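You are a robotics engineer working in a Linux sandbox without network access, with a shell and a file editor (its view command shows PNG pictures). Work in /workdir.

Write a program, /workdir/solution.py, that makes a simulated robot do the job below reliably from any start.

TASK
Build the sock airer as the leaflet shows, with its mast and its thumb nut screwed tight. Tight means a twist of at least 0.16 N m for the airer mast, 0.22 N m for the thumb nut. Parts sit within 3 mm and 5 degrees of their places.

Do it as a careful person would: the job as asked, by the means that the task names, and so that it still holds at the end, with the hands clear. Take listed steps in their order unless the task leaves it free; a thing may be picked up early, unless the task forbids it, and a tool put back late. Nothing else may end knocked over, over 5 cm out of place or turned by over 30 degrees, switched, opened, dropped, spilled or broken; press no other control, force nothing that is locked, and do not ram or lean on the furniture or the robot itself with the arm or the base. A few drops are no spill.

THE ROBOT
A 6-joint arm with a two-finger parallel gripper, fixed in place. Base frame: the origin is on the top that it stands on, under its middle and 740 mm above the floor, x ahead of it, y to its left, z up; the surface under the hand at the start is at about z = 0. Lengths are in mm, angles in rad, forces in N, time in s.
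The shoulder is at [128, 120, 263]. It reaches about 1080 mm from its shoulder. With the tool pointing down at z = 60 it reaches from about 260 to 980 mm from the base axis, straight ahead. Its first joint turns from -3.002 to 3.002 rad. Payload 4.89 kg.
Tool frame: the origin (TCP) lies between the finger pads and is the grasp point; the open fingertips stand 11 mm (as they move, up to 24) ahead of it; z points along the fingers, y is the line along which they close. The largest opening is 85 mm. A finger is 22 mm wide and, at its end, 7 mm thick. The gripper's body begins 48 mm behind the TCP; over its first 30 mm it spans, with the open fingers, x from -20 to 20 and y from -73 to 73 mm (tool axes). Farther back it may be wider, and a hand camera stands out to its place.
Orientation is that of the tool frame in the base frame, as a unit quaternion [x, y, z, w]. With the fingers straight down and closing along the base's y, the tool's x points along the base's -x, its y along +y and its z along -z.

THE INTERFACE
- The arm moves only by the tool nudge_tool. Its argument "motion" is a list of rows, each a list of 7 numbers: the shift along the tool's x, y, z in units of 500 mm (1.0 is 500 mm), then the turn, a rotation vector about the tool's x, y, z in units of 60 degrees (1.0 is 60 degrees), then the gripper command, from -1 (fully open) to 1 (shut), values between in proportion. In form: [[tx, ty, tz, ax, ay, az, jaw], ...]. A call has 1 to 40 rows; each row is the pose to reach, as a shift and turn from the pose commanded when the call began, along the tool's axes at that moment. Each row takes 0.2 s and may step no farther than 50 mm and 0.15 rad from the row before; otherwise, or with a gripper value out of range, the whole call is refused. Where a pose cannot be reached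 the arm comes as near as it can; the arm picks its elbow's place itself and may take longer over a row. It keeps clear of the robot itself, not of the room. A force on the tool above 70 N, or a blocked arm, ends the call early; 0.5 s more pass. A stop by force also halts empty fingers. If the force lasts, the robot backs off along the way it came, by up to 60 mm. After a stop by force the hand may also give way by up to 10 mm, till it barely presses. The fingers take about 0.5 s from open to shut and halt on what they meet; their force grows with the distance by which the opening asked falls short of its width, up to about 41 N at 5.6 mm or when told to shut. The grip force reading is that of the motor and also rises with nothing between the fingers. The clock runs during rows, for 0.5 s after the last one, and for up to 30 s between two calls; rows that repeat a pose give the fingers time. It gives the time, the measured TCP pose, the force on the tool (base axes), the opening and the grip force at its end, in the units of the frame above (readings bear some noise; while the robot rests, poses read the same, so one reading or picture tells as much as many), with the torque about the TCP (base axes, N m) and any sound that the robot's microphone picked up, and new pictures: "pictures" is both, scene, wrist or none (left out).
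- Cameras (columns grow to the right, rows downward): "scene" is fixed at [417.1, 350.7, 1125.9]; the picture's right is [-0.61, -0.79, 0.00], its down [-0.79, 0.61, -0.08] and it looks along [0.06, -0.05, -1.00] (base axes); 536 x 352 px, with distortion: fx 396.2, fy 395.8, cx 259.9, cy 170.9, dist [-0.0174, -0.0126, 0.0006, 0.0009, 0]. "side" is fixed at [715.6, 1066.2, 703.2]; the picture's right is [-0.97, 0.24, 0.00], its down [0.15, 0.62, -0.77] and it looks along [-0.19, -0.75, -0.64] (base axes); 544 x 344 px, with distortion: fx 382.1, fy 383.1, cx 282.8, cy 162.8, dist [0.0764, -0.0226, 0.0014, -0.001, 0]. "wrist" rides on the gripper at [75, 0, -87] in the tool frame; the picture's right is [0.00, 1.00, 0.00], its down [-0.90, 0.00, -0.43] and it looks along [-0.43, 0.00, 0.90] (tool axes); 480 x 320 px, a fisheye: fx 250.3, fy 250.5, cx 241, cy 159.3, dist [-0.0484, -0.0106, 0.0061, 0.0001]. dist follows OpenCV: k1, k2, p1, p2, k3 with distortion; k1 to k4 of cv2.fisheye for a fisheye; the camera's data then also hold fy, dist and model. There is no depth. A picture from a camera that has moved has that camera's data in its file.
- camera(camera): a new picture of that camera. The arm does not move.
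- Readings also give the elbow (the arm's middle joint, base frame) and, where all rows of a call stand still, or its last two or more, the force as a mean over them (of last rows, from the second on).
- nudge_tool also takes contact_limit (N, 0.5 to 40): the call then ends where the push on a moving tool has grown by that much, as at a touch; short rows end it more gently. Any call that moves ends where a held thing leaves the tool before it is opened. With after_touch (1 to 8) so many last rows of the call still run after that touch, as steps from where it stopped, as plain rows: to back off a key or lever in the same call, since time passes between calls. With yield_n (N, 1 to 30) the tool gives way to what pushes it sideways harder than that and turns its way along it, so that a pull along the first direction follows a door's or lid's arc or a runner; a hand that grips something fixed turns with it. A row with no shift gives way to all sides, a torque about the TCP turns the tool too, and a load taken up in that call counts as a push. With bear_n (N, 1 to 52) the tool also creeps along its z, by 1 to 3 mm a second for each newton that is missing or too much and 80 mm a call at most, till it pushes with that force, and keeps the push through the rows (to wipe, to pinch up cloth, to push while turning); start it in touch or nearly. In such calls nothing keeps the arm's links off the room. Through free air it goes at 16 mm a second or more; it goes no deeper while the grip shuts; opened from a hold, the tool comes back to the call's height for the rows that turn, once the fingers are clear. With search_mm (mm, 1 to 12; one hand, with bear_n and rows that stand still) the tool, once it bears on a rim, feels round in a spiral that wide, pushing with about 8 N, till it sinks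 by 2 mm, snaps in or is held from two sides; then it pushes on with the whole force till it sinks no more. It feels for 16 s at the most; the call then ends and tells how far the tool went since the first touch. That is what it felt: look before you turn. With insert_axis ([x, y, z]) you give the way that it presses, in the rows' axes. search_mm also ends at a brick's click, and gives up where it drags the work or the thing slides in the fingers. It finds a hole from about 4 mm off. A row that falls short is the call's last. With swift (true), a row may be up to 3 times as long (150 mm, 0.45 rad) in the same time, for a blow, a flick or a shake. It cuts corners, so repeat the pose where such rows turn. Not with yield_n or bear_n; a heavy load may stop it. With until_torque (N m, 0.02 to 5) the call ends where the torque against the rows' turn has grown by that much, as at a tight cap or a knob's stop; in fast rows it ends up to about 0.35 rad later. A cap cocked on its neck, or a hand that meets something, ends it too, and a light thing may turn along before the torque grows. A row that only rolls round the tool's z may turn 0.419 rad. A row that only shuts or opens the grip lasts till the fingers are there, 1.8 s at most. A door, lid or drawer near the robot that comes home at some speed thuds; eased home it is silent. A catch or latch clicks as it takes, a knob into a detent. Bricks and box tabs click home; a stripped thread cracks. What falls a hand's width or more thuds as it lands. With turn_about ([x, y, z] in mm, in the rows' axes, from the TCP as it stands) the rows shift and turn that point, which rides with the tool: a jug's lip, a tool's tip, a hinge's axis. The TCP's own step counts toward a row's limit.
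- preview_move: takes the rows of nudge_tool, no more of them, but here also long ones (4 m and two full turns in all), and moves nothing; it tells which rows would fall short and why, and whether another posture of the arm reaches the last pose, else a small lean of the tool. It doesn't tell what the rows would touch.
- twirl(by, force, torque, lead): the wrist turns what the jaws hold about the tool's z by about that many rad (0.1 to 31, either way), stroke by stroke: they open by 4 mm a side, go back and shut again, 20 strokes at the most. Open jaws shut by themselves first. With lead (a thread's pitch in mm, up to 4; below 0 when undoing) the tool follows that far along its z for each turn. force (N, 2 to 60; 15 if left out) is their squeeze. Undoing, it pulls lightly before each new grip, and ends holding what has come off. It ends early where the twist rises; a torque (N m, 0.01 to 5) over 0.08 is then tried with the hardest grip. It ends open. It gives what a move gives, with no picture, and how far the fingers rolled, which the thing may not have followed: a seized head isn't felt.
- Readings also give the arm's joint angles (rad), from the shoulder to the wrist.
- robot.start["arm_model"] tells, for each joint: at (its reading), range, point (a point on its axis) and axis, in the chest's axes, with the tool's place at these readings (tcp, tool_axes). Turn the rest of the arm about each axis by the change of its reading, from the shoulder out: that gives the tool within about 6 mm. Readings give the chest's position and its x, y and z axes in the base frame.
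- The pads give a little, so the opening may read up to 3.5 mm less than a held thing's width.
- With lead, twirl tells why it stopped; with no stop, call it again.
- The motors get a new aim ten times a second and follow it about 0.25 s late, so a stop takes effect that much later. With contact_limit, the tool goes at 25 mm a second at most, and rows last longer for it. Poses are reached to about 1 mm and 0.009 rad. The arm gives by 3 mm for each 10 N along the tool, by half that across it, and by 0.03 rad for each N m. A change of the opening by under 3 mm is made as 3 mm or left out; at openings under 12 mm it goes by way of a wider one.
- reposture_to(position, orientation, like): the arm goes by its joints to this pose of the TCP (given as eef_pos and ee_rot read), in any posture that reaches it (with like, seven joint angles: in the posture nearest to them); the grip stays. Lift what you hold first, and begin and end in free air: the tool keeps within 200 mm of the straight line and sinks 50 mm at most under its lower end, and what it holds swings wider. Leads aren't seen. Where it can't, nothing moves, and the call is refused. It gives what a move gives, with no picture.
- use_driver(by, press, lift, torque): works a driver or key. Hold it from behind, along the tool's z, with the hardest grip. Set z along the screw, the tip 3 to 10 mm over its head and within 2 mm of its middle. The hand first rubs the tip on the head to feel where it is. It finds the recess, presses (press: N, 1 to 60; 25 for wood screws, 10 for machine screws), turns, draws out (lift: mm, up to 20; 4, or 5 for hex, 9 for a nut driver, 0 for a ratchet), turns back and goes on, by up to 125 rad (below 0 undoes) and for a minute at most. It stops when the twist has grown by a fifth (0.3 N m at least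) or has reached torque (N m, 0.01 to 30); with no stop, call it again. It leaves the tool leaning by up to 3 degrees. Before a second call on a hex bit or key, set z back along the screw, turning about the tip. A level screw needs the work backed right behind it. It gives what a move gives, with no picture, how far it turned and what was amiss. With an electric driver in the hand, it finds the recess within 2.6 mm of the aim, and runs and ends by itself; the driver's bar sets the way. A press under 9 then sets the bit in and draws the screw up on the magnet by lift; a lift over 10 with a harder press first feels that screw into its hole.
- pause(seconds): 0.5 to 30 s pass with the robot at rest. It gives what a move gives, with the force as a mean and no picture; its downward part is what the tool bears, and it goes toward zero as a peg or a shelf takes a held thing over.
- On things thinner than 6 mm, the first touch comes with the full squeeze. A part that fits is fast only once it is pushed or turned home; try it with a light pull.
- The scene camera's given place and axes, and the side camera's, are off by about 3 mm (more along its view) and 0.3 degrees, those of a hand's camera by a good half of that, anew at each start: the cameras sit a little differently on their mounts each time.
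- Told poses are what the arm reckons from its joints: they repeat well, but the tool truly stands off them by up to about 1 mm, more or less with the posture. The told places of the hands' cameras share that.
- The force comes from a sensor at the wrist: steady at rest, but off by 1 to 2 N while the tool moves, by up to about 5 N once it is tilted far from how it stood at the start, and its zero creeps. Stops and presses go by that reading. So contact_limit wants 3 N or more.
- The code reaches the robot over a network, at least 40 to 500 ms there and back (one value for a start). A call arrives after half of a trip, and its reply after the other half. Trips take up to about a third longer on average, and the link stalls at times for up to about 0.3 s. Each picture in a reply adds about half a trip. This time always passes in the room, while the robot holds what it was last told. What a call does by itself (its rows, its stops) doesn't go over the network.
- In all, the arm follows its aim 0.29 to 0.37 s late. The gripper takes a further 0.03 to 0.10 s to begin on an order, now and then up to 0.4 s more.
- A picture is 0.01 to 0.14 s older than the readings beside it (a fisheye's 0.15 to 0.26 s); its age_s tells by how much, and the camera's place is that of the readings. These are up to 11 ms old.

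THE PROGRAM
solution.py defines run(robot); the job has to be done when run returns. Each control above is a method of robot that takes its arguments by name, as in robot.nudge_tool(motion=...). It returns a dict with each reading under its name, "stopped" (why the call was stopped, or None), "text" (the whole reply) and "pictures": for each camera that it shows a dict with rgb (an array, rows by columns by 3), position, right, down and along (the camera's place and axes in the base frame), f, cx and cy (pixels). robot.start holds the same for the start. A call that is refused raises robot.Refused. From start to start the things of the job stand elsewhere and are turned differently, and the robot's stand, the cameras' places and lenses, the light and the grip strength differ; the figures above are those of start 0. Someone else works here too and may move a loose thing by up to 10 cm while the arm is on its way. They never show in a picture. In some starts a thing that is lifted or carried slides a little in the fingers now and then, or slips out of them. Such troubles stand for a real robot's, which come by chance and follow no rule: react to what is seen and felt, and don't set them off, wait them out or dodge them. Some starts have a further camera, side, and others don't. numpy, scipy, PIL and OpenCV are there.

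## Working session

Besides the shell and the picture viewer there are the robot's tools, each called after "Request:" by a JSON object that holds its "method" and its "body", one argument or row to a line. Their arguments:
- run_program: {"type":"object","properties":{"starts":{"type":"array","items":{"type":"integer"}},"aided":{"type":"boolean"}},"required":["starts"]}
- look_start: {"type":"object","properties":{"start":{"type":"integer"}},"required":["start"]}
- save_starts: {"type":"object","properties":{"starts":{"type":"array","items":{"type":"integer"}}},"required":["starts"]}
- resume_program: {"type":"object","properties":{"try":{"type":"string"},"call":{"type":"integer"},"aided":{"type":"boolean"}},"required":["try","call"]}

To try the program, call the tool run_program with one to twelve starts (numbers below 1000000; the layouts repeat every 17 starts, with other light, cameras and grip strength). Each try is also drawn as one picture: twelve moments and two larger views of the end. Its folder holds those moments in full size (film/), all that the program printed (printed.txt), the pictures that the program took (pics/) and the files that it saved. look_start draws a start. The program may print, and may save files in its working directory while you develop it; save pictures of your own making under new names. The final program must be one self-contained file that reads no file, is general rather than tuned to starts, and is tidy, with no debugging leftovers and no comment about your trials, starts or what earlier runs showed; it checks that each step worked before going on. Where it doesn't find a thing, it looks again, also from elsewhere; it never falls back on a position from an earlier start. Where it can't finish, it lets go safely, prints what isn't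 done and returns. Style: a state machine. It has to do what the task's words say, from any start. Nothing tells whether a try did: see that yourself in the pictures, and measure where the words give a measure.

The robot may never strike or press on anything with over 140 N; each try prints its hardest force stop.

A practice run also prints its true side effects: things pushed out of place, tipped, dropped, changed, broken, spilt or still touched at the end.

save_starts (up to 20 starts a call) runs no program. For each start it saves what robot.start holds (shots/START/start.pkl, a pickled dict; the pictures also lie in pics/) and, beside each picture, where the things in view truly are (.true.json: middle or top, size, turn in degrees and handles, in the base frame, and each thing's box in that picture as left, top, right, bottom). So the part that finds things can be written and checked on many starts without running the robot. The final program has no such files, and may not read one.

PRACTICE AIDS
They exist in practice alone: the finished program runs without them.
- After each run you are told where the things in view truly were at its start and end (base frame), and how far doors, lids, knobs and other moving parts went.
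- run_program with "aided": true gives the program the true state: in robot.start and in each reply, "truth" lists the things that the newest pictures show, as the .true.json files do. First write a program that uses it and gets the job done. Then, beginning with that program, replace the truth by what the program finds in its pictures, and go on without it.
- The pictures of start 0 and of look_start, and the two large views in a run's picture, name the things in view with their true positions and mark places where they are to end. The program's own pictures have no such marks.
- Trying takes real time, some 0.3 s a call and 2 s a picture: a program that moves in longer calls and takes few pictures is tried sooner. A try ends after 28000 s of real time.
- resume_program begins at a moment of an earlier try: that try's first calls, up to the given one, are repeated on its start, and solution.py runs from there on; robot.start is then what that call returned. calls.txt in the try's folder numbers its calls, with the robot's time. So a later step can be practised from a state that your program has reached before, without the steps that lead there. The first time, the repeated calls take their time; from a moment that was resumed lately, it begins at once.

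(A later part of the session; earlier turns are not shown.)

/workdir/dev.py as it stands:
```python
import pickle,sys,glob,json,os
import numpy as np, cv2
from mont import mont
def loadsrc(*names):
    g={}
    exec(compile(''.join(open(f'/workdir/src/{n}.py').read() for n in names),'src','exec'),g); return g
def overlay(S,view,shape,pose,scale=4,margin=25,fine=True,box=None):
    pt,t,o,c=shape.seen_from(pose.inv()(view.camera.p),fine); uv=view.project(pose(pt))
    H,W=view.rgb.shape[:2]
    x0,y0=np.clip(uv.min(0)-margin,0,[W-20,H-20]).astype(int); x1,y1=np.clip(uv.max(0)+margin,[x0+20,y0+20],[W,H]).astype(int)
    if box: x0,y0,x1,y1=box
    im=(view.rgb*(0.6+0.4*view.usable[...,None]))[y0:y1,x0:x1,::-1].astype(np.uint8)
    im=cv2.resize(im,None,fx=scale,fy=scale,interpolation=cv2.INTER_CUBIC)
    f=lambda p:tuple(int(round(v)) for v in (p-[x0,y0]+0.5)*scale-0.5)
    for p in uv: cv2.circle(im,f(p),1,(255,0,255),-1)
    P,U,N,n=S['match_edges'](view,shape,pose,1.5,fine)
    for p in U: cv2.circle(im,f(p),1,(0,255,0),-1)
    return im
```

```bash
cd /workdir && cat src/vision.py
```

```text
# ---------------------------------------------------------------- the hand's form

FINGER_REACH = ([0, 18, 26, 34, 41, 50, 58, 70, 85], [24, 24, 23.7, 23, 22.3, 21, 19.4, 16.3, 10.7])
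FINGER_HALF_WIDTH = 11
FULL_OPENING = 85


def finger_reach(opening):
    """How far the fingertips stand ahead of the TCP."""
    return float(np.interp(opening, *FINGER_REACH))


def finger_blocks(opening):
    """The fingers as convex blocks, each a list of corners in the tool frame."""
    tip, half = finger_reach(opening), opening / 2
    knuckle = (half + 25.5, tip - 51)
    outlines = [
        (FINGER_HALF_WIDTH, [(half, tip), (half + 7.5, tip), (half + 7.5, tip - 38), (half, tip - 38)]),
        (13.5, [(half + 7, tip - 15), (half + 14, tip - 19), (half + 32, tip - 50), (half + 26, tip - 58),
                (half + 2, tip - 45)]),
        (13.5, [(knuckle[0] + 6, knuckle[1]), (knuckle[0] - 6, knuckle[1]), (56, -88), (68, -88), (63, -58)]),
        (19.5, [(half + 13, tip - 39), (half + 1, tip - 39), (6, -78), (22, -78), knuckle]),
    ]
    return [np.array([(x, side * y, z) for y, z in outline for x in (-depth, depth)])
            for side in (-1, 1) for depth, outline in outlines]


def thinned(points, cell):
    """One of the points for each cell of a grid, the earliest first."""
    return points[np.sort(np.unique(np.round(points / cell), axis=0, return_index=True)[1])]


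@lru_cache
def hand_balls(opening):
    """The hand with its camera as balls in the tool frame: rows of x, y, z and radius."""
    points = np.array([a + t * (b - a) for t in (0, 1, 0.5, 0.25, 0.75) for block in finger_blocks(opening)
                       for a, b in itertools.combinations(block, 2)])
    points = np.vstack([thinned(points[points[:, 2] > 0], 4), thinned(points[points[:, 2] <= 0], 12)])
    body = [(0, 0, z, 44) for z in range(-105, -230, -30)]
    camera = [(x, 0, z, 24) for x in (-36, 50, 78) for z in (-96, -116)]
    return np.vstack([np.column_stack([points, np.zeros(len(points))]), body, camera])


# ---------------------------------------------------------------- pictures

def ramp(value, low, high):
    return np.clip((value - low) / (high - low), 0, 1).astype(np.float32)


class View:
    """A picture, the pose of the camera that took it, and a mask of the pixels that show the room."""

    def __init__(self, picture, camera=None, tool=None):
        self.lens, self.tool = picture, tool
        self.camera = camera or told_camera(picture)
        self.rgb = np.asarray(picture["rgb"], np.float32)
        self.usable = np.zeros(self.rgb.shape[:2], np.float32)
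        self.usable[3:-3, 3:-3] = 1
        if picture["model"] == "fisheye":
            rows, cols = np.indices(self.usable.shape)
            self.usable[np.hypot(cols - picture["cx"], rows - picture["cy"]) > 0.97 * picture["f"]] = 0

    def hide(self, points, margin=4):
        """Masks the pixels that a convex body covers."""
        hull = cv2.convexHull(self.project(points).clip(-5000, 5000).round().astype(np.int32))
        cv2.fillConvexPoly(self.usable, hull, 0)
        cv2.polylines(self.usable, [hull], True, 0, 2 * margin)

    def without(self, bodies):
        """The same view with some convex bodies masked."""
        view = copy.copy(self)
        view.usable, view.colours = self.usable.copy(), self.colours
        for points in bodies:
            view.hide(points, 2)
        return view

    def hide_hand(self, opening):
        self.usable[int(self.project(self.tool((30, 0, -62)))[1]) - 4:] = 0
        for block in finger_blocks(opening):
            self.hide(self.tool(block))

    def project(self, points, camera=None):
        camera, lens, k = camera or self.camera, self.lens, self.lens["dist"]
        x, y, z = np.moveaxis((points - camera.p) @ camera.R, -1, 0)
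        if lens["model"] == "fisheye":
            r = np.hypot(x, y) + 1e-9
            t = np.arctan2(r, z)
            t2 = np.minimum(t * t, 2.0)
            scale = t * (1 + t2 * (k[0] + t2 * (k[1] + t2 * (k[2] + t2 * k[3])))) / r
            u, v = x * scale, y * scale
        else:
            x, y = x / np.maximum(z, 1), y / np.maximum(z, 1)
            r2 = np.minimum(x * x + y * y, 1.5)
            scale = 1 + r2 * (k[0] + r2 * (k[1] + r2 * k[4]))
            u = x * scale + 2 * k[2] * x * y + k[3] * (r2 + 2 * x * x)
            v = y * scale + k[2] * (r2 + 2 * y * y) + 2 * k[3] * x * y
        return np.stack([lens["cx"] + lens["f"] * u, lens["cy"] + lens["fy"] * v], -1)

    @staticmethod
    def sample(image, uv):
        """The image's values at pixel positions of any shape; zero outside it."""
        grid = np.clip(uv, -9, 9999).reshape(len(uv), -1, 2).astype(np.float32)
        values = cv2.remap(image, grid, None, cv2.INTER_LINEAR)
        return values.reshape(uv.shape[:-1] + image.shape[2:])

    def share(self, colour, points):
        """How much of a colour shows at a set of points (the last axis but one); hidden points count half."""
        uv = self.project(points)
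        seen = self.sample(self.usable, uv)
        return (self.sample(self.colours[colour], uv) * seen).sum(-1) / (0.5 + 0.5 * seen).sum(-1)

    @cached_property
    def colours(self):
        """How well each pixel matches each named colour, from 0 to 1."""
        r, g, b = np.moveaxis(cv2.GaussianBlur(self.rgb, (0, 0), 0.7) + 6, -1, 0)
        teal, warm = (g - r) / (g + r), (g - b) / (g + b)
        blue = ramp(-warm, 0.06, 0.13) * ramp((b - r) / (b + r), 0.05, 0.18)
        table = ramp(teal, 0.045, 0.105) * (1 - blue)
        level = g / (np.median(g[table > 0.9]) if (table > 0.9).any() else 120.0)
        plain = (1 - table) * (1 - blue) * ramp(teal, -0.2, -0.12)
        neutral = plain * ramp(-warm, -0.12, -0.07)
        black = np.maximum(ramp(-level, -0.75, -0.5) * plain, ramp(-level, -0.42, -0.3) * (1 - blue))
        wood = ramp(warm, 0.06, 0.11) * ramp(-warm, -0.4, -0.27) * ramp(-teal, -0.01, 0.02) * ramp(level, 0.5, 0.8)
        return {
            "blue": blue,
            "red": ramp(-teal, 0.12, 0.24),
            "yellow": ramp(warm, 0.27, 0.40) * ramp(teal, -0.2, -0.13),
            "white": neutral * ramp(level, 0.9, 1.15),
            "grey": np.maximum(neutral * ramp(-level, -1.45, -1.2), black),
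            "metal": neutral,
            "black": black,
            "wood": wood,
            "table": table * (1 - black),
            "ground": np.maximum(table * (1 - black), wood),
        }


def told_camera(picture):
    return Pose(picture["position"], np.column_stack([picture[key] for key in ("right", "down", "along")]))


# ---------------------------------------------------------------- shapes and their fit to pictures

OUTLINE, CREASE, HOLE = range(3)


class Shape:
    """A thing's edges in its own frame. Each is a point, a tangent and the normals of its two faces."""

    def __init__(self, rounding=0.0):
        self.rounding = rounding
        self.edges, self.kinds, self.colours, self.drums = np.zeros((0, 4, 3)), [], [], []

    def prism(self, corners, low, high, colour, kind=OUTLINE, pitch=2.0, frame=Pose()):
        """Adds a prism over an anticlockwise outline; of a hole, only the upper rim."""
        corners = np.array([(x, y, 0.0) for x, y in corners])
        sides = np.roll(corners, -1, 0) - corners
        normals = np.array([np.cross(unit(side), UP) for side in sides])
        rows = []
        for i, (corner, side, normal) in enumerate(zip(corners, sides, normals)):
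            count = max(1, int(np.linalg.norm(side) / pitch))
            margin = 0.5 if count == 1 else 1.5 / np.linalg.norm(side)
            for t in np.linspace(margin, 1 - margin, count):
                point = corner + t * side
                rows.append((point + high * UP, unit(side), UP, -normal if kind == HOLE else normal, kind))
                if kind != HOLE:
                    rows.append((point + low * UP, unit(side), -UP, normal, OUTLINE))
            if kind != HOLE:
                rows += [(corner + z * UP, UP, normals[i - 1], normal, OUTLINE)
                         for z in np.arange(low + 1.5, high - 1, pitch)]
        edges = np.array([row[:4] for row in rows]) @ frame.R.T
        edges[:, 0] += frame.p
        self.edges = np.vstack([self.edges, edges])
        self.kinds += [row[4] for row in rows]
        self.colours += [colour] * len(rows)
        return self

    def cylinder(self, diameter, low, high, colour, kind=OUTLINE):
        count = int(np.clip(diameter * 1.5, 24, 110))
        radius = diameter / 2 * (1 + 2.5 / count ** 2)
        if kind != HOLE:
            self.drums.append((diameter / 2, low, high))
        return self.prism([radius * heading(2 * math.pi * i / count)[:2] for i in range(count)], low, high, colour, kind)

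    def seen_from(self, eye, inner):
        """Points, tangents, outward directions and colours of the edges that show from the eye."""
        (point, tangent, first, second), kind = np.moveaxis(self.edges, 1, 0), np.array(self.kinds)
        sight = eye - point
        sight /= np.linalg.norm(sight, axis=1)[:, None]
        front, other = (sight * first).sum(1) > 0, (sight * second).sum(1) > 0
        outline = (front != other) & (kind != HOLE)
        if len(self.drums) > 1:
            index = np.flatnonzero(outline)
            steps = np.r_[-np.arange(1, 60, 1.5), np.arange(1, 60, 1.5)]
            line = point[index, None] + steps[:, None] * sight[index, None]
            radius, z = np.hypot(line[..., 0], line[..., 1]), line[..., 2]
            for drum, low, high in self.drums:
                outline[index[((radius < drum - 0.3) & (z > low + 0.2) & (z < high - 0.2)).any(1)]] = False
        across = np.cross(tangent, sight)
        across *= (np.sign((across * (first + second)).sum(1)) / (np.linalg.norm(across, axis=1) + 1e-9))[:, None]
        square = outline & ((first * second).sum(1) < 0.5)
        point = point + self.rounding * square[:, None] * (across - first - second)
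        keep = outline | (inner & front & ((kind == HOLE) | (other & (kind == CREASE))))
        outward = np.where(outline[:, None], first + second, second)
        return point[keep], tangent[keep], outward[keep], np.array(self.colours)[keep]


def match_edges(view, shape, pose, reach, fine):
    """Pairs a shape's edges with the picture's: by colour from afar, by contrast when fine.

    Gives the shape's points, the pixels found for them, the normals there, and how many were sought.
    """
    point, tangent, outward, colour = shape.seen_from(pose.inv()(view.camera.p), fine)
    uv = view.project(pose(point))
    along = view.project(pose(point + 0.3 * tangent)) - uv
    along /= np.linalg.norm(along, axis=1)[:, None] + 1e-9
    normal = np.column_stack([along[:, 1], -along[:, 0]])
    normal *= np.sign(((view.project(pose(point + 0.3 * outward)) - uv) * normal).sum(1) + 1e-12)[:, None]
    shown = view.sample(view.usable, uv) > 0.99 if len(uv) else np.zeros(0, bool)
    point, uv, along, normal, colour = (a[shown] for a in (point, uv, along, normal, colour))
    if not len(point):
        return point, uv, normal, 0
    offsets = np.arange(-reach - 3, reach + 3.01, 0.5)
    line = uv[:, None] + offsets[:, None] * normal[:, None]
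    match = np.zeros(line.shape[:2], np.float32)
    for name in set(colour):
        match[colour == name] = view.sample(view.colours[name], line[colour == name])
    inside, outside = match[:, :-8], match[:, 8:]
    if fine:
        profile = sum(view.sample(view.rgb, line + shift * along[:, None]) for shift in (-0.8, 0, 0.8)) / 3
        strength = np.linalg.norm(profile[:, 5:-3] - profile[:, 3:-5], axis=2) / 40
        score = strength * (0.15 + inside)
    else:
        strength = score = (inside - outside + match[:, 2:-6] - match[:, 6:-2]) / 3
    offsets = offsets[4:-4]
    score = score * (view.sample(view.usable, line[:, 4:-4]) > 0.5) * np.exp(-0.35 * (offsets / reach) ** 2)
    peaks = (strength[:, 1:-1] >= strength[:, :-2]) & (strength[:, 1:-1] >= strength[:, 2:])
    best = 1 + np.argmax(score[:, 1:-1] * peaks, 1)
    index = np.arange(len(best))
    before, peak, after = (strength[index, best + i] for i in (-1, 0, 1))
    offset = offsets[best] + np.clip(0.25 * (after - before) / (2 * peak - before - after + 1e-6), -0.5, 0.5)
    good = peaks[index, best - 1] & (score[index, best] > 0.17)
    return point[good], (uv + offset[:, None] * normal)[good], normal[good], len(point)


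@dataclass
class Fit:
    """A fitted pose, with the share and the number of edge points that the pictures bear out."""
    pose: Pose
    share: float
    count: int

    def good(self, share=0.5, count=18):
        return self.share >= share and self.count >= count


FINE = [(3, True), (2, True), (1.5, True), (1.5, True)]
NEAR = [(9, False), (5, False)] + FINE
WIDE = [(16, False)] + NEAR


def fit_shape(view, shape, pose, slack, stages=WIDE, about=None):
    """Moves a shape's pose till its edges lie on those in a picture.

    slack is how far it may be off, in mm along and rad round the axes of the frame `about`
    (the base's axes at the shape's origin if left out); a zero holds that freedom fixed.
    Blur may widen the whole outline by a fraction of a pixel, which is fitted too.
    """
    about = about or Pose(pose.p)
    slack = np.array(slack, float)
    free, local = slack > 0, about.inv() @ pose

    def moved(x):
        step = np.zeros(6)
        step[free] = x[1:] * slack[free]
        return about @ Pose(step[:3], turn(step[3:])) @ local

    def misses(x, point, uv, normal):
        return ((view.project(moved(x)(point)) - uv) * normal).sum(1) + 0.3 * x[0]

    def descend(steps):
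        x = np.zeros(1 + free.sum())
        for reach, fine in steps:
            *pairs, sought = match_edges(view, shape, moved(x), reach, fine)
            if len(pairs[0]) < 8:
                return Fit(moved(x), 0.0, 0)
            for _ in range(4):
                miss = misses(x, *pairs)
                slope = np.array([(misses(x + 1e-3 * e, *pairs) - miss) / 1e-3 for e in np.eye(len(x))])
                weighted = slope / (1 + (miss / (0.3 * reach)) ** 2) / (0.5 * reach) ** 2
                x = x - np.linalg.solve(weighted @ slope.T + np.eye(len(x)), weighted @ miss + x)
        count = int((np.abs(misses(x, *pairs)) < 0.9).sum())
        return Fit(moved(x), count / sought, count)

    fit = descend(stages)
    if fit.share < 0.85 and stages is not FINE:
        fit = max(fit, descend(FINE), key=lambda option: option.count * (1.1 if option is fit else 1))
    return fit


def best_fit(fits):
    return max(fits, key=lambda fit: fit.share * fit.count)


def fit_mount(views, shape, poses, mount):
    """The hand camera's pose on the tool that makes several views of one flat-standing thing agree."""
    pairs = [match_edges(view, shape, pose, 1.5, True) for view, pose in zip(views, poses)]

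    def moved(x):
        return mount @ Pose(2.5 * x[:3], turn(0.004 * x[3:6]))

    def misses(x):
        at = poses[0].shifted(x[6:] * (10, 10, 0.3))
        return np.concatenate([x] + [((view.project(at(point), view.tool @ moved(x)) - uv) * normal).sum(1)
                                     for view, (point, uv, normal, _) in zip(views, pairs)])

    return moved(least_squares(misses, np.zeros(9), loss="soft_l1", f_scale=0.5).x)
```

```bash
cd /workdir && cat src/parts.py src/debug.py lg.py
```

```text
# ---------------------------------------------------------------- the kit

@dataclass
class Solid:
    """A box in a frame, widened by a radius round its z, and the room that the robot likes to leave it."""
    low: tuple
    high: tuple
    radius: float = 0.0
    comfort: float = 10.0
    pose: Pose = Pose()

    def placed(self, pose):
        return replace(self, pose=pose @ self.pose)


def drum(radius, low, high, x=0.0, y=0.0):
    return Solid((x, y, low), (x, y, high), radius)


def rectangle(x0, x1, width, angle=0.0):
    corners = ((x0, -width / 2), (x1, -width / 2), (x1, width / 2), (x0, width / 2))
    return [(turn(angle * UP) @ (x, y, 0))[:2] for x, y in corners]


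class Kind:
    """A part of the kit. Its origin is the middle of the face that it is fitted by, its z the way up then."""

    def __init__(self, name, shape, width=0.0, tips=(), solids=None):
        self.name, self.shape, self.colour = name, shape, shape.colours[0]
        self.width, self.tips = width, tips
        self.solids = solids or [drum(*size) for size in shape.drums]
        self.points = thinned(shape.edges[:, 0], 7)
        self.radius = np.hypot(*shape.edges[:, 0, :2].T).max()
        self.height = shape.edges[:, 0, 2].max()


POCKETS, POCKET_RADIUS, TANG = 6, 19.0, 18.0


def pocket_angle(index):
    return 2 * math.pi * index / POCKETS


@lru_cache
def crown_shape(open_pockets=tuple(range(POCKETS))):
    shape = Shape().cylinder(58, 0, 24, "red", CREASE).cylinder(10.8, 0, 24, "red", HOLE)
    for index in open_pockets:
        shape.prism(rectangle(POCKET_RADIUS - 6.5, POCKET_RADIUS + 6.5, 9, pocket_angle(index)), 0, 24, "red", HOLE)
    return shape


def arm_shape(tang):
    """An arm, or what shows of it, from the outline of its tang; the bar runs along x."""
    return Shape(1.5).prism([*tang, (112, TANG), (112, 31.5), (-6, 31.5)], -4, 4, "blue", frame=Pose(R=turn(math.pi / 2 * EX)))


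FOOT = Kind("foot", Shape().cylinder(151, 0, 11.5, "grey", CREASE), solids=[drum(76, 0, 14), drum(16, 0, 50)])
DISH = Kind("dish", Shape().cylinder(132.5, 0, 12, "white").cylinder(122.3, 0, 12, "white", HOLE)
            .cylinder(33.4, 0, 21.5, "white", HOLE), 41, (6, 9), [drum(66, 0, 12), drum(21, 0, 22)])
MAST = Kind("mast", Shape().cylinder(40, 0, 6, "black").cylinder(27.5, 6, 40, "black").cylinder(18, 40, 130, "metal")
            .cylinder(26, 130, 135, "metal").cylinder(10, 135, 179, "metal").cylinder(8, 179, 193, "metal"), 18)
CROWN = Kind("crown", crown_shape(), 58, (4, 10, 13))
ARM = Kind("arm", arm_shape([(-6, 0), (6, 0), (6, TANG)]), 8, solids=[Solid((-6, -4, -9), (112, 4, 32))])
BAR = arm_shape([(-6, TANG - 1.5), (20, TANG)])
DISC = Kind("disc", Shape().cylinder(54, 0, 8, "yellow", CREASE).cylinder(11.2, 0, 8, "yellow", HOLE), 54, (2, 3.5))
NUT = Kind("nut", Shape().cylinder(34, 0, 20.6, "black"), 34, (4, 7, 10), [drum(17, 0, 25)])
ARM.points = np.vstack([ARM.points, [(x, 0, -9) for x in (40, 70, 100)]])

SEAT = {DISH: 14.0, MAST: 36.0, CROWN: 171.0, ARM: 177.0, DISC: 209.0, NUT: 217.5}
STUD_TOP, MAST_TOP, PITCH = 50.0, 230.0, 1.5
RACK_SEAT, BOARD_TOP = 22.5, 8.0
LEAFLET_FACE = Pose((0, 0, 0), turn(math.radians(70) * EX))
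LEAFLET = Shape().prism([(-210, 0), (210, 0), (210, 282), (-210, 282)], -1, 0, "white", pitch=8, frame=LEAFLET_FACE)


# ---------------------------------------------------------------- finding things in a picture

class Ground:
    """A picture redrawn on a level plane, in squares along the axes of a frame on that plane."""

    def __init__(self, view, height, R=np.eye(3)):
        camera = view.camera
        reach = min(900.0, 1.7 * camera.p[2])
        middle = camera.p + camera.R[:, 2] * min(camera.p[2], reach / 2)
        self.view, self.step = view, reach / 260
        self.frame = Pose((middle[0], middle[1], height), R)
        x, y = np.meshgrid(*[np.arange(-260, 261) * self.step] * 2)
        self.points = self.frame(np.stack([x, y, 0 * x], -1))
        self.uv = view.project(self.points)
        self.seen = view.sample(view.usable, self.uv)

    def colour(self, name):
        return self.view.sample(self.view.colours[name], self.uv) * self.seen

    def share(self, name, size, inside):
        """How much of a colour lies in a patch round each square; hidden squares count half."""
        count = math.ceil(size / self.step)
        patch = inside(*np.meshgrid(*[np.arange(-count, count + 1) * self.step] * 2)).astype(np.float32)
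        return cv2.filter2D(self.colour(name), -1, patch) / cv2.filter2D(0.5 + 0.5 * self.seen, -1, patch)

    def ring(self, name, inner, outer):
        return self.share(name, outer, lambda x, y: (np.hypot(x, y) >= inner) & (np.hypot(x, y) <= outer))

    def peaks(self, score, least, apart):
        tops = (score == ndimage.maximum_filter(score, int(apart / self.step) | 1)) & (score > least)
        return sorted(zip(score[tops], self.points[tops]), key=lambda peak: -peak[0])[:8]


def spot_round(view, kind):
    """Places where a round part may lie, as scores and poses."""
    ground, r = Ground(view, kind.height / 2), kind.radius
    hollow = 0.4 * r if kind in (DISH, FOOT, DISC) else 0
    body, beyond = ground.ring(kind.colour, hollow, 0.8 * r), ground.ring(kind.colour, r + 6, r + 16)
    score = body * (1 - beyond) * ramp(ground.ring("ground", r + 6, r + 16), 0.1, 0.8)
    return [(score, Pose(p).at_height(0)) for score, p in ground.peaks(score, 0.25, r)]


def lying_mast(socket, way):
    """The mast's pose when it lies on its flange and its collar."""
    return Pose(socket, axes(way - 0.053 * UP, UP)).at_height(20)


def spot_mast(view):
    """Places where the mast may lie: a black socket with a bright tube running from it."""
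    ground, spots = Ground(view, 17), []
    ways = np.array([heading(angle) for angle in np.radians(np.arange(0, 360, 2))])
    sideways = np.cross(UP, ways)[:, None]
    for black, p in ground.peaks(ground.ring("black", 0, 13) * (1 - ground.ring("black", 30, 40)), 0.4, 30):
        tube = p + ways[:, None] * np.arange(28, 150, 4)[:, None]
        flanks = np.concatenate([tube + 24 * sideways, tube - 24 * sideways], 1)
        score = black * view.share("metal", tube) * (1 - view.share("metal", flanks))
        way = ways[np.argmax(ndimage.gaussian_filter1d(score, 1, mode="wrap"))]
        spots.append((score.max(), lying_mast(p - 20 * way, way)))
    return [spot for spot in spots if spot[0] > 0.25]


def spot_arms(view, height):
    """Places where a blue bar may lie at a height. Which end bears the tang is left open."""
    ground, spots = Ground(view, height), []
    labels, count = ndimage.label(ground.colour("blue") > 0.4)
    for index in np.flatnonzero(np.bincount(labels.ravel())[1:] * ground.step ** 2 > 350) + 1:
        points = ground.points[labels == index]
        way = np.linalg.svd(points - points.mean(0), full_matrices=False)[2][0]
        along, length = points @ way, np.ptp(points @ way)
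        middle = points.mean(0) + way * ((along.max() + along.min()) / 2 - along.mean())
        if 90 < length < 150 and len(points) * ground.step ** 2 < 22 * length:
            spots.append((1 - abs(length - 118) / 60, Pose(middle - 53 * way - 27 * UP, axes(UP, way))))
    return spots


def spot_racked(view, _kind):
    return spot_arms(view, RACK_SEAT + 27)


def end_for_end(pose):
    """An arm's pose with its tang at the bar's other end."""
    return pose @ Pose((106, 0, 0), turn(math.pi * UP))


def spot_board(view, R):
    """Places where the flat wooden board may lie, square to the given axes."""
    ground = Ground(view, 8, R)
    body = ground.share("wood", 100, lambda x, y: (abs(x) < 98) & (abs(y) < 33))
    border = ground.share("table", 115, lambda x, y: (abs(y) < 50) & ((abs(x) > 103) | (abs(y) > 38)))
    return [(score, Pose(p, R).at_height(0)) for score, p in ground.peaks(body * border, 0.3, 100)]


def spot_leaflet(view, R):
    """Places where the leaflet's front edge may stand, square to the given axes."""
    ground = Ground(view, 0, R)
    body = ground.share("white", 210, lambda x, y: (abs(x) < 205) & (y > 4) & (y < 20))
    front = ground.share("table", 210, lambda x, y: (abs(x) < 205) & (y < -4) & (y > -20))
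    ends = ground.share("white", 250, lambda x, y: (abs(x) > 215) & (y > -5) & (y < 15))
    return [(score, Pose(p, R)) for score, p in ground.peaks(body * front * (1 - ends), 0.25, 150)]


def spot(view, kind):
    spots = spot_mast(view) if kind is MAST else spot_arms(view, 10) if kind is ARM else spot_round(view, kind)
    return sorted(spots, key=lambda found: -found[0])


def fit_loose(view, kind, guess):
    """Measures a part that lies about, near a guessed pose."""
    middle = guess @ Pose(kind.points.mean(0))
    if kind is MAST:
        fit = fit_shape(view, kind.shape, guess, (5, 20, 20, 0.15, 0.08, 0), about=middle)
        return replace(fit, pose=Pose(fit.pose.p, axes(fit.pose.R[:, 2], UP)))
    if kind is ARM:
        return fit_shape(view, BAR, guess, (8, 8, 0, 0, 0, 0.05), about=middle)
    fit = fit_shape(view, kind.shape, guess, (20, 20, 5, 0.06, 0.06, 0), about=middle)
    for level in (0, BOARD_TOP):
        if abs(fit.pose.p[2] - level) < 4 and fit.pose.R[2, 2] > math.cos(0.08):
            flat = Pose(fit.pose.p, axes(UP, fit.pose.R[:, 0])).at_height(level)
            fit = fit_shape(view, kind.shape, flat, (3, 3, 0, 0, 0, 0), NEAR)
            break
    if kind is CROWN:
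        turned = [fit.pose @ Pose(R=turn(yaw * UP)) for yaw in np.radians(np.arange(-24, 30, 12))]
        return best_fit([fit_shape(view, kind.shape, pose, (1, 1, 0, 0, 0, 0.2), FINE, pose) for pose in turned])
    return fit


def fit_held(view, kind, guess):
    """Measures a part in the fingers, where it may have slid, or swung round the line that they close along."""
    up = guess.R[:, 2] if kind is not MAST else np.cross(guess.R[:, 2], view.tool.R[:, 1])
    about = Pose(view.tool((0, 0, 15)), axes(up, np.cross(view.tool.R[:, 1], up)))
    yaw = 0.05 if kind is CROWN else 0.004
    firm = fit_shape(view, kind.shape, guess, (1, 0.5, 0.3, 0.004, 0.004, yaw), FINE, about)
    slid = fit_shape(view, kind.shape, guess, (3, 0.5, 3, 0.004, 0.04, yaw), NEAR, about)
    return slid if slid.count > 1.1 * firm.count or slid.pose.gap(guess)[0] > 2.5 else firm


def fit_seated(view, kind, guess, play=3.0):
    """Measures a part on the airer, where it may stand off its axis by some play."""
    shape, about = (BAR, guess @ Pose(TANG * UP)) if kind is ARM else (kind.shape, guess)
    tilt = {ARM: 0.06, CROWN: 0.03}.get(kind, 0.005 * play)
    return fit_shape(view, shape, guess, (play, play, 4, tilt, tilt, 0.1 * (kind in (CROWN, ARM))), NEAR, about)


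# ================= debug wrapper (dev only)
import pickle, time, traceback
np.set_printoptions(suppress=True, linewidth=200, precision=2)
LOG = []
def _true(truth, part):
    c = [t for t in truth or [] if t['name'].endswith(part.kind.name)]
    if not c or part.pose is None: return None
    lo, hi = part.kind.shape.edges[:, 0].min(0), part.kind.shape.edges[:, 0].max(0)
    mid = part.pose({'mast': (0, 0, 97), 'arm': (53, 0, 11), 'nut': (0, 0, 12.5), 'foot': (0, 0, 25)}.get(part.kind.name, (lo + hi) / 2))
    t = min(c, key=lambda t: np.linalg.norm(mid - t['centre']))
    return '%s tilt %s' % ((mid - t['centre']).round(1), t['tilt'])
class Spy:
    def __init__(s, robot): s.r, s.start, s.Refused, s.n, s.truth, s.last = robot, robot.start, robot.Refused, 0, robot.start.get('truth'), None
    def __getattr__(s, name):
        def call(**kw):
            o = getattr(s.r, name)(**kw); s.n += 1; s.last = o
            if name == 'camera': s.truth = o.get('truth')
            s.trace.append((s.n, name, {k: v for k, v in kw.items() if k != 'motion'}, {k: v for k, v in o.items() if k in ('time', 'eef_pos', 'contact_force', 'torque', 'gripper_width', 'stopped')}, o['text'].split('chest axes')[-1].split('\n', 1)[-1][:300] if 'chest axes' in o['text'] else ''))
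            return o
        return call
    trace = []
def run(robot):
    spy = Spy(robot); job = Job(spy); g = globals(); now = ['']; t0 = time.time()
    out = open('log.txt', 'w')
    def say(*a): print(*a, file=out, flush=True)
    fs = g['fit_shape']
    def fit_shape_(view, shape, pose, slack, stages=WIDE, about=None):
        f = fs(view, shape, pose, slack, stages, about)
        if LOG: LOG[-1]['fits'].append((getattr(shape, 'tag', 'crown'), pose.p, pose.R, f.pose.p, f.pose.R, f.share, f.count))
        say('      fit', getattr(shape, 'tag', 'crown'), '%.2f %d' % (f.share, f.count), 'moved', f.pose.p - pose.p, np.degrees(rotvec(f.pose.R @ pose.R.T)).round(1), 'at', f.pose.p.round(1))
        return f
    for k in (FOOT, DISH, MAST, ARM, DISC, NUT): k.shape.tag = k.name
    LEAFLET.tag = 'leaflet'; BAR.tag = 'arm'; g['fit_shape'] = fit_shape_
    for name in ('wrist_view', 'scene_view'):
        def viewer(f=getattr(job.hand, name), name=name):
            v = f(); pic = dict(v.lens); pic['rgb'] = cv2.imencode('.png', pic['rgb'])[1]
            LOG.append(dict(pic=pic, cam=(v.camera.p, v.camera.R), tool=v.tool and (v.tool.p, v.tool.R), width=job.hand.width, state=now[0], part=job.part.kind.name, truth=spy.truth, fits=[], call=spy.n, usable=cv2.imencode('.png', v.usable.astype(np.uint8))[1],
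                            parts=[(p.kind.name, p.fitted, p.pose and (p.pose.p, p.pose.R)) for p in job.room.parts], grip=job.grip and (job.grip.pose.p, job.grip.pose.R)))
            say('    view', len(LOG) - 1, name, 'call', spy.n, 'tcp', job.hand.pose.p); return v
        setattr(job.hand, name, viewer)
    for st in State:
        if st is State.DONE: continue
        def state(f=getattr(job, st.name.lower()), st=st):
            now[0] = st.name; say(st.name, job.part.kind.name, 'call', spy.n, 't %.0f' % (time.time() - t0)); n0 = len(spy.trace)
            try: return f()
            except Exception as e:
                say('  TROUBLE', repr(e))
                if not isinstance(e, Trouble): say(traceback.format_exc())
                raise
            finally:
                for n, name, kw, o, tail in spy.trace[n0:]:
                    if name != 'camera' and (o.get('stopped') or 'sound' in tail or 'search_mm' in kw): say('    #%d' % n, name, o['eef_pos'], 'F', o['contact_force'], 'w', o['gripper_width'], '|', tail.replace('\n', ' / ')[:170])
                if st is State.SURVEY:
                    for p in job.room.parts: say('   ', p.kind.name, p.pose and p.pose.p.round())
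                    say('    fixtures', len(job.room.fixtures), [job.room.frame.inv()(s.pose.p).round() for s in job.room.fixtures[18:19] + job.room.backdrop[-1:]] if job.room.frame else '')
                if st is State.CALIBRATE: d = job.hand.told_mount.inv() @ job.hand.mount; say('    mount', d.p, rotvec(d.R) * 1000)
                if st is State.GRASP and job.grip: say('    grip', job.grip.pose.p, job.grip.pose.R[:, 2], 'open', job.grip.opening, 'cost %.1f' % job.grip.cost, 'w', job.hand.width, 'aside', job.aside)
                if st in (State.AIM,) and job.grip: say('    grip', job.grip.pose.p, job.grip.pose.R[:, 2], 'seat', job.seat and job.seat.p)
                if st in (State.INSERT,): say('    over seat %.1f' % job.height_over_seat(), 'miss', ((job.hand.pose @ job.grip.pose.inv()).p - job.seat.p)[:2])
                if spy.truth and st in (State.CHECK, State.SCREW): say('    vs truth', _true(spy.truth, job.part), 'foot', _true(spy.truth, job.room.foot))
        setattr(job, st.name.lower(), state)
    try: job.run()
    finally:
        pickle.dump((LOG, spy.trace), open('log.pkl', 'wb')); print('calls', spy.n, 'views', len(LOG), 'real %.0f s' % (time.time() - t0))
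from dev import *
S=loadsrc('kin','vision','parts','plan','hand','job'); globals().update(S)
np.set_printoptions(suppress=True,linewidth=200,precision=2)
KINDS={k.name:k for k in (FOOT,DISH,MAST,CROWN,ARM,DISC,NUT)}
def load(run):
    d=glob.glob(f'/workdir/runs/{int(run):03d}_*')[0]; return pickle.load(open(d+'/log.pkl','rb'))
def view_of(e):
    pic=dict(e['pic']); pic['rgb']=cv2.imdecode(pic['rgb'],1)
    v=View(pic,Pose(*e['cam']),e['tool'] and Pose(*e['tool']))
    if e['tool']: v.hide_hand(e['width'])
    else: v.usable=cv2.imdecode(e['usable'],0).astype(np.float32)
    return v
def show(e,i=-1,scale=3,margin=25):
    v=view_of(e); f=e['fits'][i]; return overlay(S,v,KINDS[f[0]].shape,Pose(f[3],f[4]),scale=scale,margin=margin)
def whole(e): return cv2.imdecode(e['pic']['rgb'],1)[:,:,::-1].copy()
if __name__=='__main__':
    L,_=load(sys.argv[1]); ims=[]
    for a in sys.argv[2:]:
        if ':' in a: n,i=a.split(':'); ims.append(show(L[int(n)],int(i)))
        else: ims.append(whole(L[int(a)]))
    mont(ims,'v/a.png',scale=1,cols=min(len(ims),4 if ':' in sys.argv[2] else 2))
```

```bash
cd /workdir && cat src/kin.py; ls runs | tail -8; ls runs/025_start5; cat runs/025_start5/log.txt | cut -c1-200 | head -60
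```

```text
"""Builds the sock airer: dish, mast, crown, six arms, locking disc and thumb nut, in the leaflet's order.

Every part is found in pictures, taken with a grasp planned round its neighbours, measured again
in the fingers, and felt onto its seat. Lengths are in mm, angles in rad, in the robot's base frame.
"""
import copy
import itertools
import math
from dataclasses import dataclass, replace
from enum import Enum
from functools import cached_property, lru_cache

import cv2
import numpy as np
from scipy import ndimage
from scipy.optimize import least_squares
from scipy.spatial.transform import Rotation

EX, EY, UP = np.eye(3)
ARM_JOINTS = [0, 1, 3, 4, 5, 6]


# ---------------------------------------------------------------- geometry

def unit(v):
    v = np.asarray(v, float)
    return v / np.linalg.norm(v)


def turn(rotvec):
    return Rotation.from_rotvec(rotvec).as_matrix()


def rotvec(matrix):
    return Rotation.from_matrix(matrix).as_rotvec()


def heading(angle):
    return np.array([math.cos(angle), math.sin(angle), 0.0])


def bearing(v):
    return math.atan2(v[1], v[0])


def wrap(angle, period=2 * math.pi):
    return (angle + period / 2) % period - period / 2


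def axes(z, x_hint):
    """Rotation whose z is given and whose x lies as near to x_hint as it can."""
    z = unit(z)
    x = unit(x_hint - z * (x_hint @ z))
    return np.column_stack([x, np.cross(z, x), z])


def shortest_turn(start, end):
    """The rotation vector that takes one unit vector to another."""
    axis = np.cross(start, end)
    return axis * math.atan2(np.linalg.norm(axis), start @ end) / (np.linalg.norm(axis) + 1e-12)


def pointing_down(yaw, lean=0.0):
    """Tool axes with the camera's side toward yaw, and the hand leant toward that side by lean."""
    return axes(-UP, heading(yaw)) @ turn(-lean * EY)


class Pose:
    """A rigid transform: place p and axes R."""

    def __init__(self, p=(0.0, 0.0, 0.0), R=np.eye(3)):
        self.p, self.R = np.array(p, float), np.array(R, float)

    def __matmul__(self, other):
        return Pose(self.p + self.R @ other.p, self.R @ other.R)

    def __call__(self, points):
        return np.asarray(points, float) @ self.R.T + self.p

    def inv(self):
        return Pose(-self.R.T @ self.p, self.R.T)

    def shifted(self, by):
        return Pose(self.p + by, self.R)

    def at_height(self, z):
        return Pose((self.p[0], self.p[1], z), self.R)

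    def toward(self, other, t):
        return Pose(self.p + t * (other.p - self.p), self.R @ turn(t * rotvec(self.R.T @ other.R)))

    def gap(self, other):
        """Distance and angle to another pose."""
        return np.linalg.norm(other.p - self.p), np.linalg.norm(rotvec(self.R.T @ other.R))


class Kinematics:
    """Closed-form model of the arm, elbow up, in the posture family that it starts in."""

    def __init__(self, start):
        model = start["arm_model"]
        point = np.array(model["point"])[ARM_JOINTS]
        side = np.array(model["axis"][1])
        self.range = np.array(model["range"])[ARM_JOINTS]
        self.origin = np.array(start["chest position"]) + point[0]
        flat = point - np.outer(point @ side, side)
        self.upper, self.fore = np.linalg.norm(np.diff(flat[1:4], axis=0), axis=1)
        self.offset = (point[5] - point[0]) @ side
        self.wrist = math.sqrt(np.sum((flat[5] - flat[4]) ** 2) - ((point[5] - point[4]) @ model["axis"][6]) ** 2)
        self.tool = (np.array(model["tcp"]) - point[4]) @ model["axis"][6]

    def chain(self, q):
        """The tool's pose, and the shoulder, elbow and three wrist points."""
        out, side = heading(q[0]), heading(q[0] + math.pi / 2)
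        elbow = self.origin + self.upper * (math.sin(q[1]) * out + math.cos(q[1]) * UP)
        wrist1 = elbow + self.fore * (math.sin(q[1] + q[2]) * out + math.cos(q[1] + q[2]) * UP)
        pitch = q[1] + q[2] - q[3]
        link = math.cos(pitch) * out - math.sin(pitch) * UP
        wrist2 = wrist1 + self.offset * side
        wrist3 = wrist2 + self.wrist * link
        z = math.cos(q[4]) * side - math.sin(q[4]) * (math.sin(pitch) * out + math.cos(pitch) * UP)
        x = -link * math.cos(q[5]) - np.cross(z, link) * math.sin(q[5])
        pose = Pose(wrist3 + self.tool * z, np.column_stack([x, np.cross(z, x), z]))
        return pose, (self.origin, elbow, wrist1, wrist2, wrist3)

    def swivel(self, point):
        """The first joint's angle with the wrist over a point: the one yaw that the camera's side cannot face."""
        x, y, _ = point - self.origin
        return math.atan2(y, x) - math.asin(self.offset / max(math.hypot(x, y), self.offset))

    def solve(self, pose):
        """Joint angles for a pose, or None where it is out of reach or near a limit."""
        z = pose.R[:, 2]
        centre = pose.p - self.tool * z - self.origin
        if math.hypot(centre[0], centre[1]) < self.offset + 40:
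            return None
        q0 = self.swivel(centre + self.origin)
        out, side = heading(q0), heading(q0 + math.pi / 2)
        q4 = math.acos(np.clip(z @ side, -1, 1))
        pitch = math.atan2(-z @ out, -z[2])
        link = math.cos(pitch) * out - math.sin(pitch) * UP
        wrist1 = centre - self.wrist * link
        a, b = wrist1 @ out, wrist1[2]
        bend = (a * a + b * b - self.upper ** 2 - self.fore ** 2) / (2 * self.upper * self.fore)
        if abs(bend) >= 1:
            return None
        q2 = math.acos(bend)
        q1 = math.atan2(a, b) - math.atan2(self.fore * math.sin(q2), self.upper + self.fore * bend)
        x = pose.R[:, 0]
        q = np.array([q0, q1, q2, q1 + q2 - pitch, q4, math.atan2(-np.cross(z, link) @ x, -link @ x)])
        inside = np.all(q > self.range[:, 0] + 0.06) and np.all(q < self.range[:, 1] - 0.06)
        return q if inside and q2 > 0.25 and math.sin(q4) > 0.3 else None
019_start2
020_start2
021_start2
022_start2
024_start2
025_start0
025_start13
025_start5
calls.txt
film
film.png
log.pkl
log.txt
pics
printed.txt
solution.py
SURVEY foot call 0 t 0
    view 0 scene_view call 2 tcp [489.   26.8 319.3]
    view 1 wrist_view call 4 tcp [454.2 172.5 320.8]
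    view 2 wrist_view call 7 tcp [454.  172.6 320.1]
    view 3 wrist_view call 9 tcp [719.7 290.  320.9]
    view 4 wrist_view call 12 tcp [719.7 288.7 319.9]
    view 5 scene_view call 13 tcp [719.7 288.7 319.9]
    foot [488. 241.   0.]
    dish [672. 154.   0.]
    mast [520. 115.  20.]
    crown [549. 394.   0.]
    arm [782. 267.  22.]
    arm [811. 298.  22.]
    arm [840. 327.  22.]
    arm [476. -39.  22.]
    arm [446. -68.  22.]
    arm [415. -98.  22.]
    disc [371. 145.   0.]
    nut [ 381. -187.    0.]
    fixtures 21 [array([ 270., -172.,    0.]), array([ 0., 80.,  0.])]
CALIBRATE foot call 13 t 20
    view 6 wrist_view call 15 tcp [487.8 241.1 129.5]
      fit foot 1.00 235 moved [-0.41 -0.84  0.  ] [0. 0. 0.] at [487.5 240.2   0. ]
    view 7 wrist_view call 17 tcp [530.5 196.  200.7]
      fit foot 1.00 220 moved [0.72 2.69 0.  ] [0. 0. 0.] at [488.2 242.9   0. ]
    view 8 wrist_view call 19 tcp [445.2 234.1 120.1]
      fit foot 0.96 287 moved [0.26 2.15 0.  ] [0. 0. 0.] at [488.5 245.    0. ]
    view 9 wrist_view call 21 tcp [494.1 264.2  99.6]
      fit foot 1.00 219 moved [-4.01 -0.14  0.  ] [0. 0. 0.] at [484.5 244.9   0. ]
    view 10 wrist_view call 23 tcp [484.4 244.9 180.1]
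      fit foot 0.90 197 moved [-1.26 -1.44  0.  ] [0. 0. 0.] at [483.2 243.4   0. ]
    mount [-2.71 -2.1  -3.38] [-4.21  2.74  1.93]
CHOOSE foot call 23 t 35
GRASP dish call 23 t 35
    view 11 wrist_view call 25 tcp [672.3 154.4 108.3]
      fit dish 0.99 270 moved [ 3.62 -3.79  1.31] [0.1 0.2 0. ] at [675.3 150.6   1.3]
      fit dish 0.96 261 moved [-0.16  0.28  0.  ] [0. 0. 0.] at [675.2 150.9   0. ]
    view 12 wrist_view call 28 tcp [674.1 150.2  32.5]
      fit dish 0.95 210 moved [-0.11  0.04  1.86] [0.1 0.4 0. ] at [675.  150.9   1.9]
      fit dish 0.37 82 moved [-0.11  0.49  0.  ] [0. 0. 0.] at [674.9 151.4   0. ]
      fit dish 0.95 210 moved [-0.49 -0.15  1.87] [0.1 0.4 0. ] at [675.  150.9   1.9]
      fit dish 0.39 86 moved [-0.15  0.54  0.  ] [0. 0. 0.] at [674.9 151.4   0. ]
  TROUBLE Missing('the dish is not where it was')
    grip [ 0.   0.  28.3] [ 0.  0. -1.] open 61 cost 0.0 w 61.1 aside False
RECOVER dish call 28 t 41
SEEK dish call 30 t 42
    view 13 scene_view call 32 tcp [720.4 288.9 320.1]
    view 14 wrist_view call 33 tcp [720.4 288.9 320.1]
GRASP dish call 33 t 45
    view 15 wrist_view call 35 tcp [672.2 152.4 107.5]
      fit dish 1.00 269 moved [ 2.91 -0.95  1.22] [0.2 0.1 0. ] at [675.2 150.7   1.2]
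      fit dish 0.93 254 moved [-0.15  0.25  0.  ] [0. 0. 0.] at [675. 151.   0.]
    view 16 wrist_view call 38 tcp [675.1 150.8  32.5]
      fit dish 0.94 207 moved [ 0.11 -0.39  1.84] [0.2 0.2 0. ] at [675.1 150.6   1.8]
      fit dish 0.49 108 moved [-0.23  0.63  0.  ] [0. 0. 0.] at [674.9 151.2   0. ]
      fit dish 0.94 207 moved [0.63 0.41 1.85] [0.2 0.2 0. ] at [675.1 150.6   1.8]
      fit dish 0.49 108 moved [-0.25  0.65  0.  ] [0. 0. 0.] at [674.9 151.2   0. ]
      fit dish 0.10 8 moved [-5.33  8.09  0.16] [ 0.1 -1.9  0. ] at [480.4  69.    0.2]
      fit dish 0.16 10 moved [-0.52 -0.85  0.  ] [0. 0. 0.] at [479.8  68.2   0. ]
  TROUBLE Missing('the dish is not where it was')
```

```bash
cd /workdir && cat runs/025_start13/log.txt | cut -c1-200 | head -48; grep -n -A12 "GRASP disc" runs/025_start0/log.txt | head -40; grep -A18 "^SURVEY" runs/025_start0/log.txt | tail -13; grep mount runs/02[45]*/log.txt
```

```text
SURVEY foot call 0 t 0
    view 0 scene_view call 2 tcp [ 408.7 -251.6  319.6]
    view 1 wrist_view call 5 tcp [ 259.  -381.8  320.4]
    view 2 wrist_view call 8 tcp [ 258.2 -381.3  320. ]
    view 3 wrist_view call 10 tcp [ 394.  -637.3  319.6]
    view 4 wrist_view call 13 tcp [ 392.3 -638.8  320.4]
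    view 5 scene_view call 14 tcp [ 392.3 -638.8  320.4]
      fit leaflet 0.78 95 moved [ 1.43 -2.38  0.  ] [0.  0.  0.7] at [ 540.8 -457.5    0. ]
    foot [ 399. -484.    0.]
    dish [ 103. -507.    0.]
    mast [ 283. -811.   20.]
    crown [ 183. -353.    0.]
    arm [ 357. -232.   22.]
    arm [ 357. -312.   22.]
    arm [ 357. -272.   22.]
    arm [ 361. -747.   22.]
    arm [ 370. -778.   22.]
    arm [ 361. -829.   22.]
    disc [ 304. -742.    0.]
    nut [ 131. -791.    0.]
    fixtures 21 [array([ 259., -162.,    0.]), array([-71., 127.,   0.])]
CALIBRATE foot call 14 t 23
    view 6 wrist_view call 16 tcp [ 398.9 -484.9  129.8]
      fit foot 0.88 193 moved [ 4.81 -3.7   0.  ] [0. 0. 0.] at [ 404.  -487.9    0. ]
    view 7 wrist_view call 18 tcp [ 366.1 -537.   199.3]
      fit foot 0.97 214 moved [-3.41  5.27  0.  ] [0. 0. 0.] at [ 400.6 -482.7    0. ]
    view 8 wrist_view call 20 tcp [ 385.6 -441.   120.7]
      fit foot 0.48 146 moved [-4.4   2.41  0.  ] [0. 0. 0.] at [ 396.2 -480.3    0. ]
    view 9 wrist_view call 22 tcp [ 416.5 -483.1   99.4]
      fit foot 0.92 198 moved [-3.42 -8.8   0.  ] [0. 0. 0.] at [ 392.8 -489.1    0. ]
    view 10 wrist_view call 24 tcp [ 392.5 -489.6  179.9]
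      fit foot 1.00 241 moved [ 3.78 -5.05  0.  ] [0. 0. 0.] at [ 396.5 -494.1    0. ]
  TROUBLE Trouble('the foot has moved')
    mount [0. 0. 0.] [-0. -0.  0.]
RECOVER foot call 24 t 38
CALIBRATE foot call 26 t 40
    view 11 wrist_view call 29 tcp [ 396.1 -494.1  130.4]
      fit foot 0.89 195 moved [7.4  5.98 0.  ] [0. 0. 0.] at [ 403.9 -488.1    0. ]
    view 12 wrist_view call 31 tcp [ 365.7 -536.2  199.8]
      fit foot 0.97 214 moved [-3.25  5.44  0.  ] [0. 0. 0.] at [ 400.7 -482.7    0. ]
    view 13 wrist_view call 33 tcp [ 386.4 -440.6  121. ]
      fit foot 0.49 148 moved [-4.26  2.36  0.  ] [0. 0. 0.] at [ 396.4 -480.3    0. ]
    view 14 wrist_view call 35 tcp [ 416.5 -483.5   99.1]
      fit foot 0.91 195 moved [-3.87 -8.76  0.  ] [0. 0. 0.] at [ 392.5 -489.1    0. ]
    view 15 wrist_view call 37 tcp [ 392.9 -489.1  180. ]
      fit foot 0.98 216 moved [ 3.88 -5.06  0.  ] [0. 0. 0.] at [ 396.4 -494.1    0. ]
  TROUBLE Trouble('the foot has moved')
    mount [0. 0. 0.] [-0. -0.  0.]
122:GRASP disc call 99 t 338
123-  TROUBLE Trouble('there is no room to take it')
124-    grip [-5.34 -1.49 26.55] [ 0.49  0.12 -0.87] open 78 cost 2.0 w 78.3 aside True
125-RECOVER disc call 99 t 339
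126:GRASP disc call 101 t 341
127-  TROUBLE Trouble('there is no room to take it')
128-    grip [-5.34 -1.49 26.55] [ 0.49  0.12 -0.87] open 78 cost 2.0 w 78.3 aside True
129-RECOVER disc call 101 t 341
130:GRASP disc call 103 t 343
131-  TROUBLE Trouble('there is no room to take it')
132-    grip [-5.34 -1.49 26.55] [ 0.49  0.12 -0.87] open 78 cost 2.0 w 78.3 aside True
133-RECOVER disc call 103 t 344
134:GRASP disc call 105 t 345
135-  TROUBLE Trouble('there is no room to take it')
136-    grip [-5.34 -1.49 26.55] [ 0.49  0.12 -0.87] open 78 cost 2.0 w 78.3 aside True
137-RECOVER disc call 105 t 346
138:GRASP disc call 107 t 348
139-  TROUBLE Trouble('there is no room to take it')
140-    grip [-5.34 -1.49 26.55] [ 0.49  0.12 -0.87] open 78 cost 2.0 w 78.3 aside True
141-RECOVER disc call 107 t 348
142:GRASP disc call 109 t 350
143-  TROUBLE Trouble('there is no room to take it')
144-    grip [-5.34 -1.49 26.55] [ 0.49  0.12 -0.87] open 78 cost 2.0 w 78.3 aside True
145-RECOVER disc call 109 t 350
146:GRASP disc call 111 t 352
147-  TROUBLE Trouble('there is no room to take it')
148-    grip [-5.34 -1.49 26.55] [ 0.49  0.12 -0.87] open 78 cost 2.0 w 78.3 aside True
149-RECOVER disc call 111 t 352
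150:GRASP disc call 113 t 354
151-  TROUBLE Trouble('there is no room to take it')
152-    grip [-5.34 -1.49 26.55] [ 0.49  0.12 -0.87] open 78 cost 2.0 w 78.3 aside True
153-RECOVER disc call 113 t 354
154:GRASP disc call 115 t 356
155-  TROUBLE Trouble('there is no room to take it')
156-    grip [-5.34 -1.49 26.55] [ 0.49  0.12 -0.87] open 78 cost 2.0 w 78.3 aside True
157-GIVE_UP disc call 115 t 357
    view 5 scene_view call 13 tcp [649.8 412.9 319.6]
      fit leaflet 0.76 87 moved [-0.16 -0.6   0.  ] [0.  0.  0.7] at [725.1 130.    0. ]
    foot [573. 159.   0.]
    dish [549. 425.   0.]
    mast [261. 310.  20.]
    crown [876. 551.   0.]
    arm [743. 376.  22.]
    arm [773. 404.  22.]
    arm [437.  69.  22.]
    arm [408.  40.  22.]
    arm [798. 430.  22.]
    arm [390.   4.  22.]
    disc [310. 129.   0.]
runs/024_start2/log.txt:    mount [ 0.01  0.01 -0.95] [-2.45 -1.99 -0.18]
runs/025_start0/log.txt:    mount [ 0.26 -0.52 -4.97] [-1.78  2.47  1.95]
runs/025_start13/log.txt:    mount [0. 0. 0.] [-0. -0.  0.]
runs/025_start13/log.txt:    mount [0. 0. 0.] [-0. -0.  0.]
runs/025_start13/log.txt:    mount [0. 0. 0.] [-0. -0.  0.]
runs/025_start13/log.txt:    mount [0. 0. 0.] [-0. -0.  0.]
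runs/025_start13/log.txt:    mount [0. 0. 0.] [-0. -0.  0.]
runs/025_start13/log.txt:    mount [0. 0. 0.] [-0. -0.  0.]
runs/025_start13/log.txt:    mount [0. 0. 0.] [-0. -0.  0.]
runs/025_start13/log.txt:    mount [0. 0. 0.] [-0. -0.  0.]
runs/025_start13/log.txt:    mount [0. 0. 0.] [-0. -0.  0.]
runs/025_start5/log.txt:    mount [-2.71 -2.1  -3.38] [-4.21  2.74  1.93]
```

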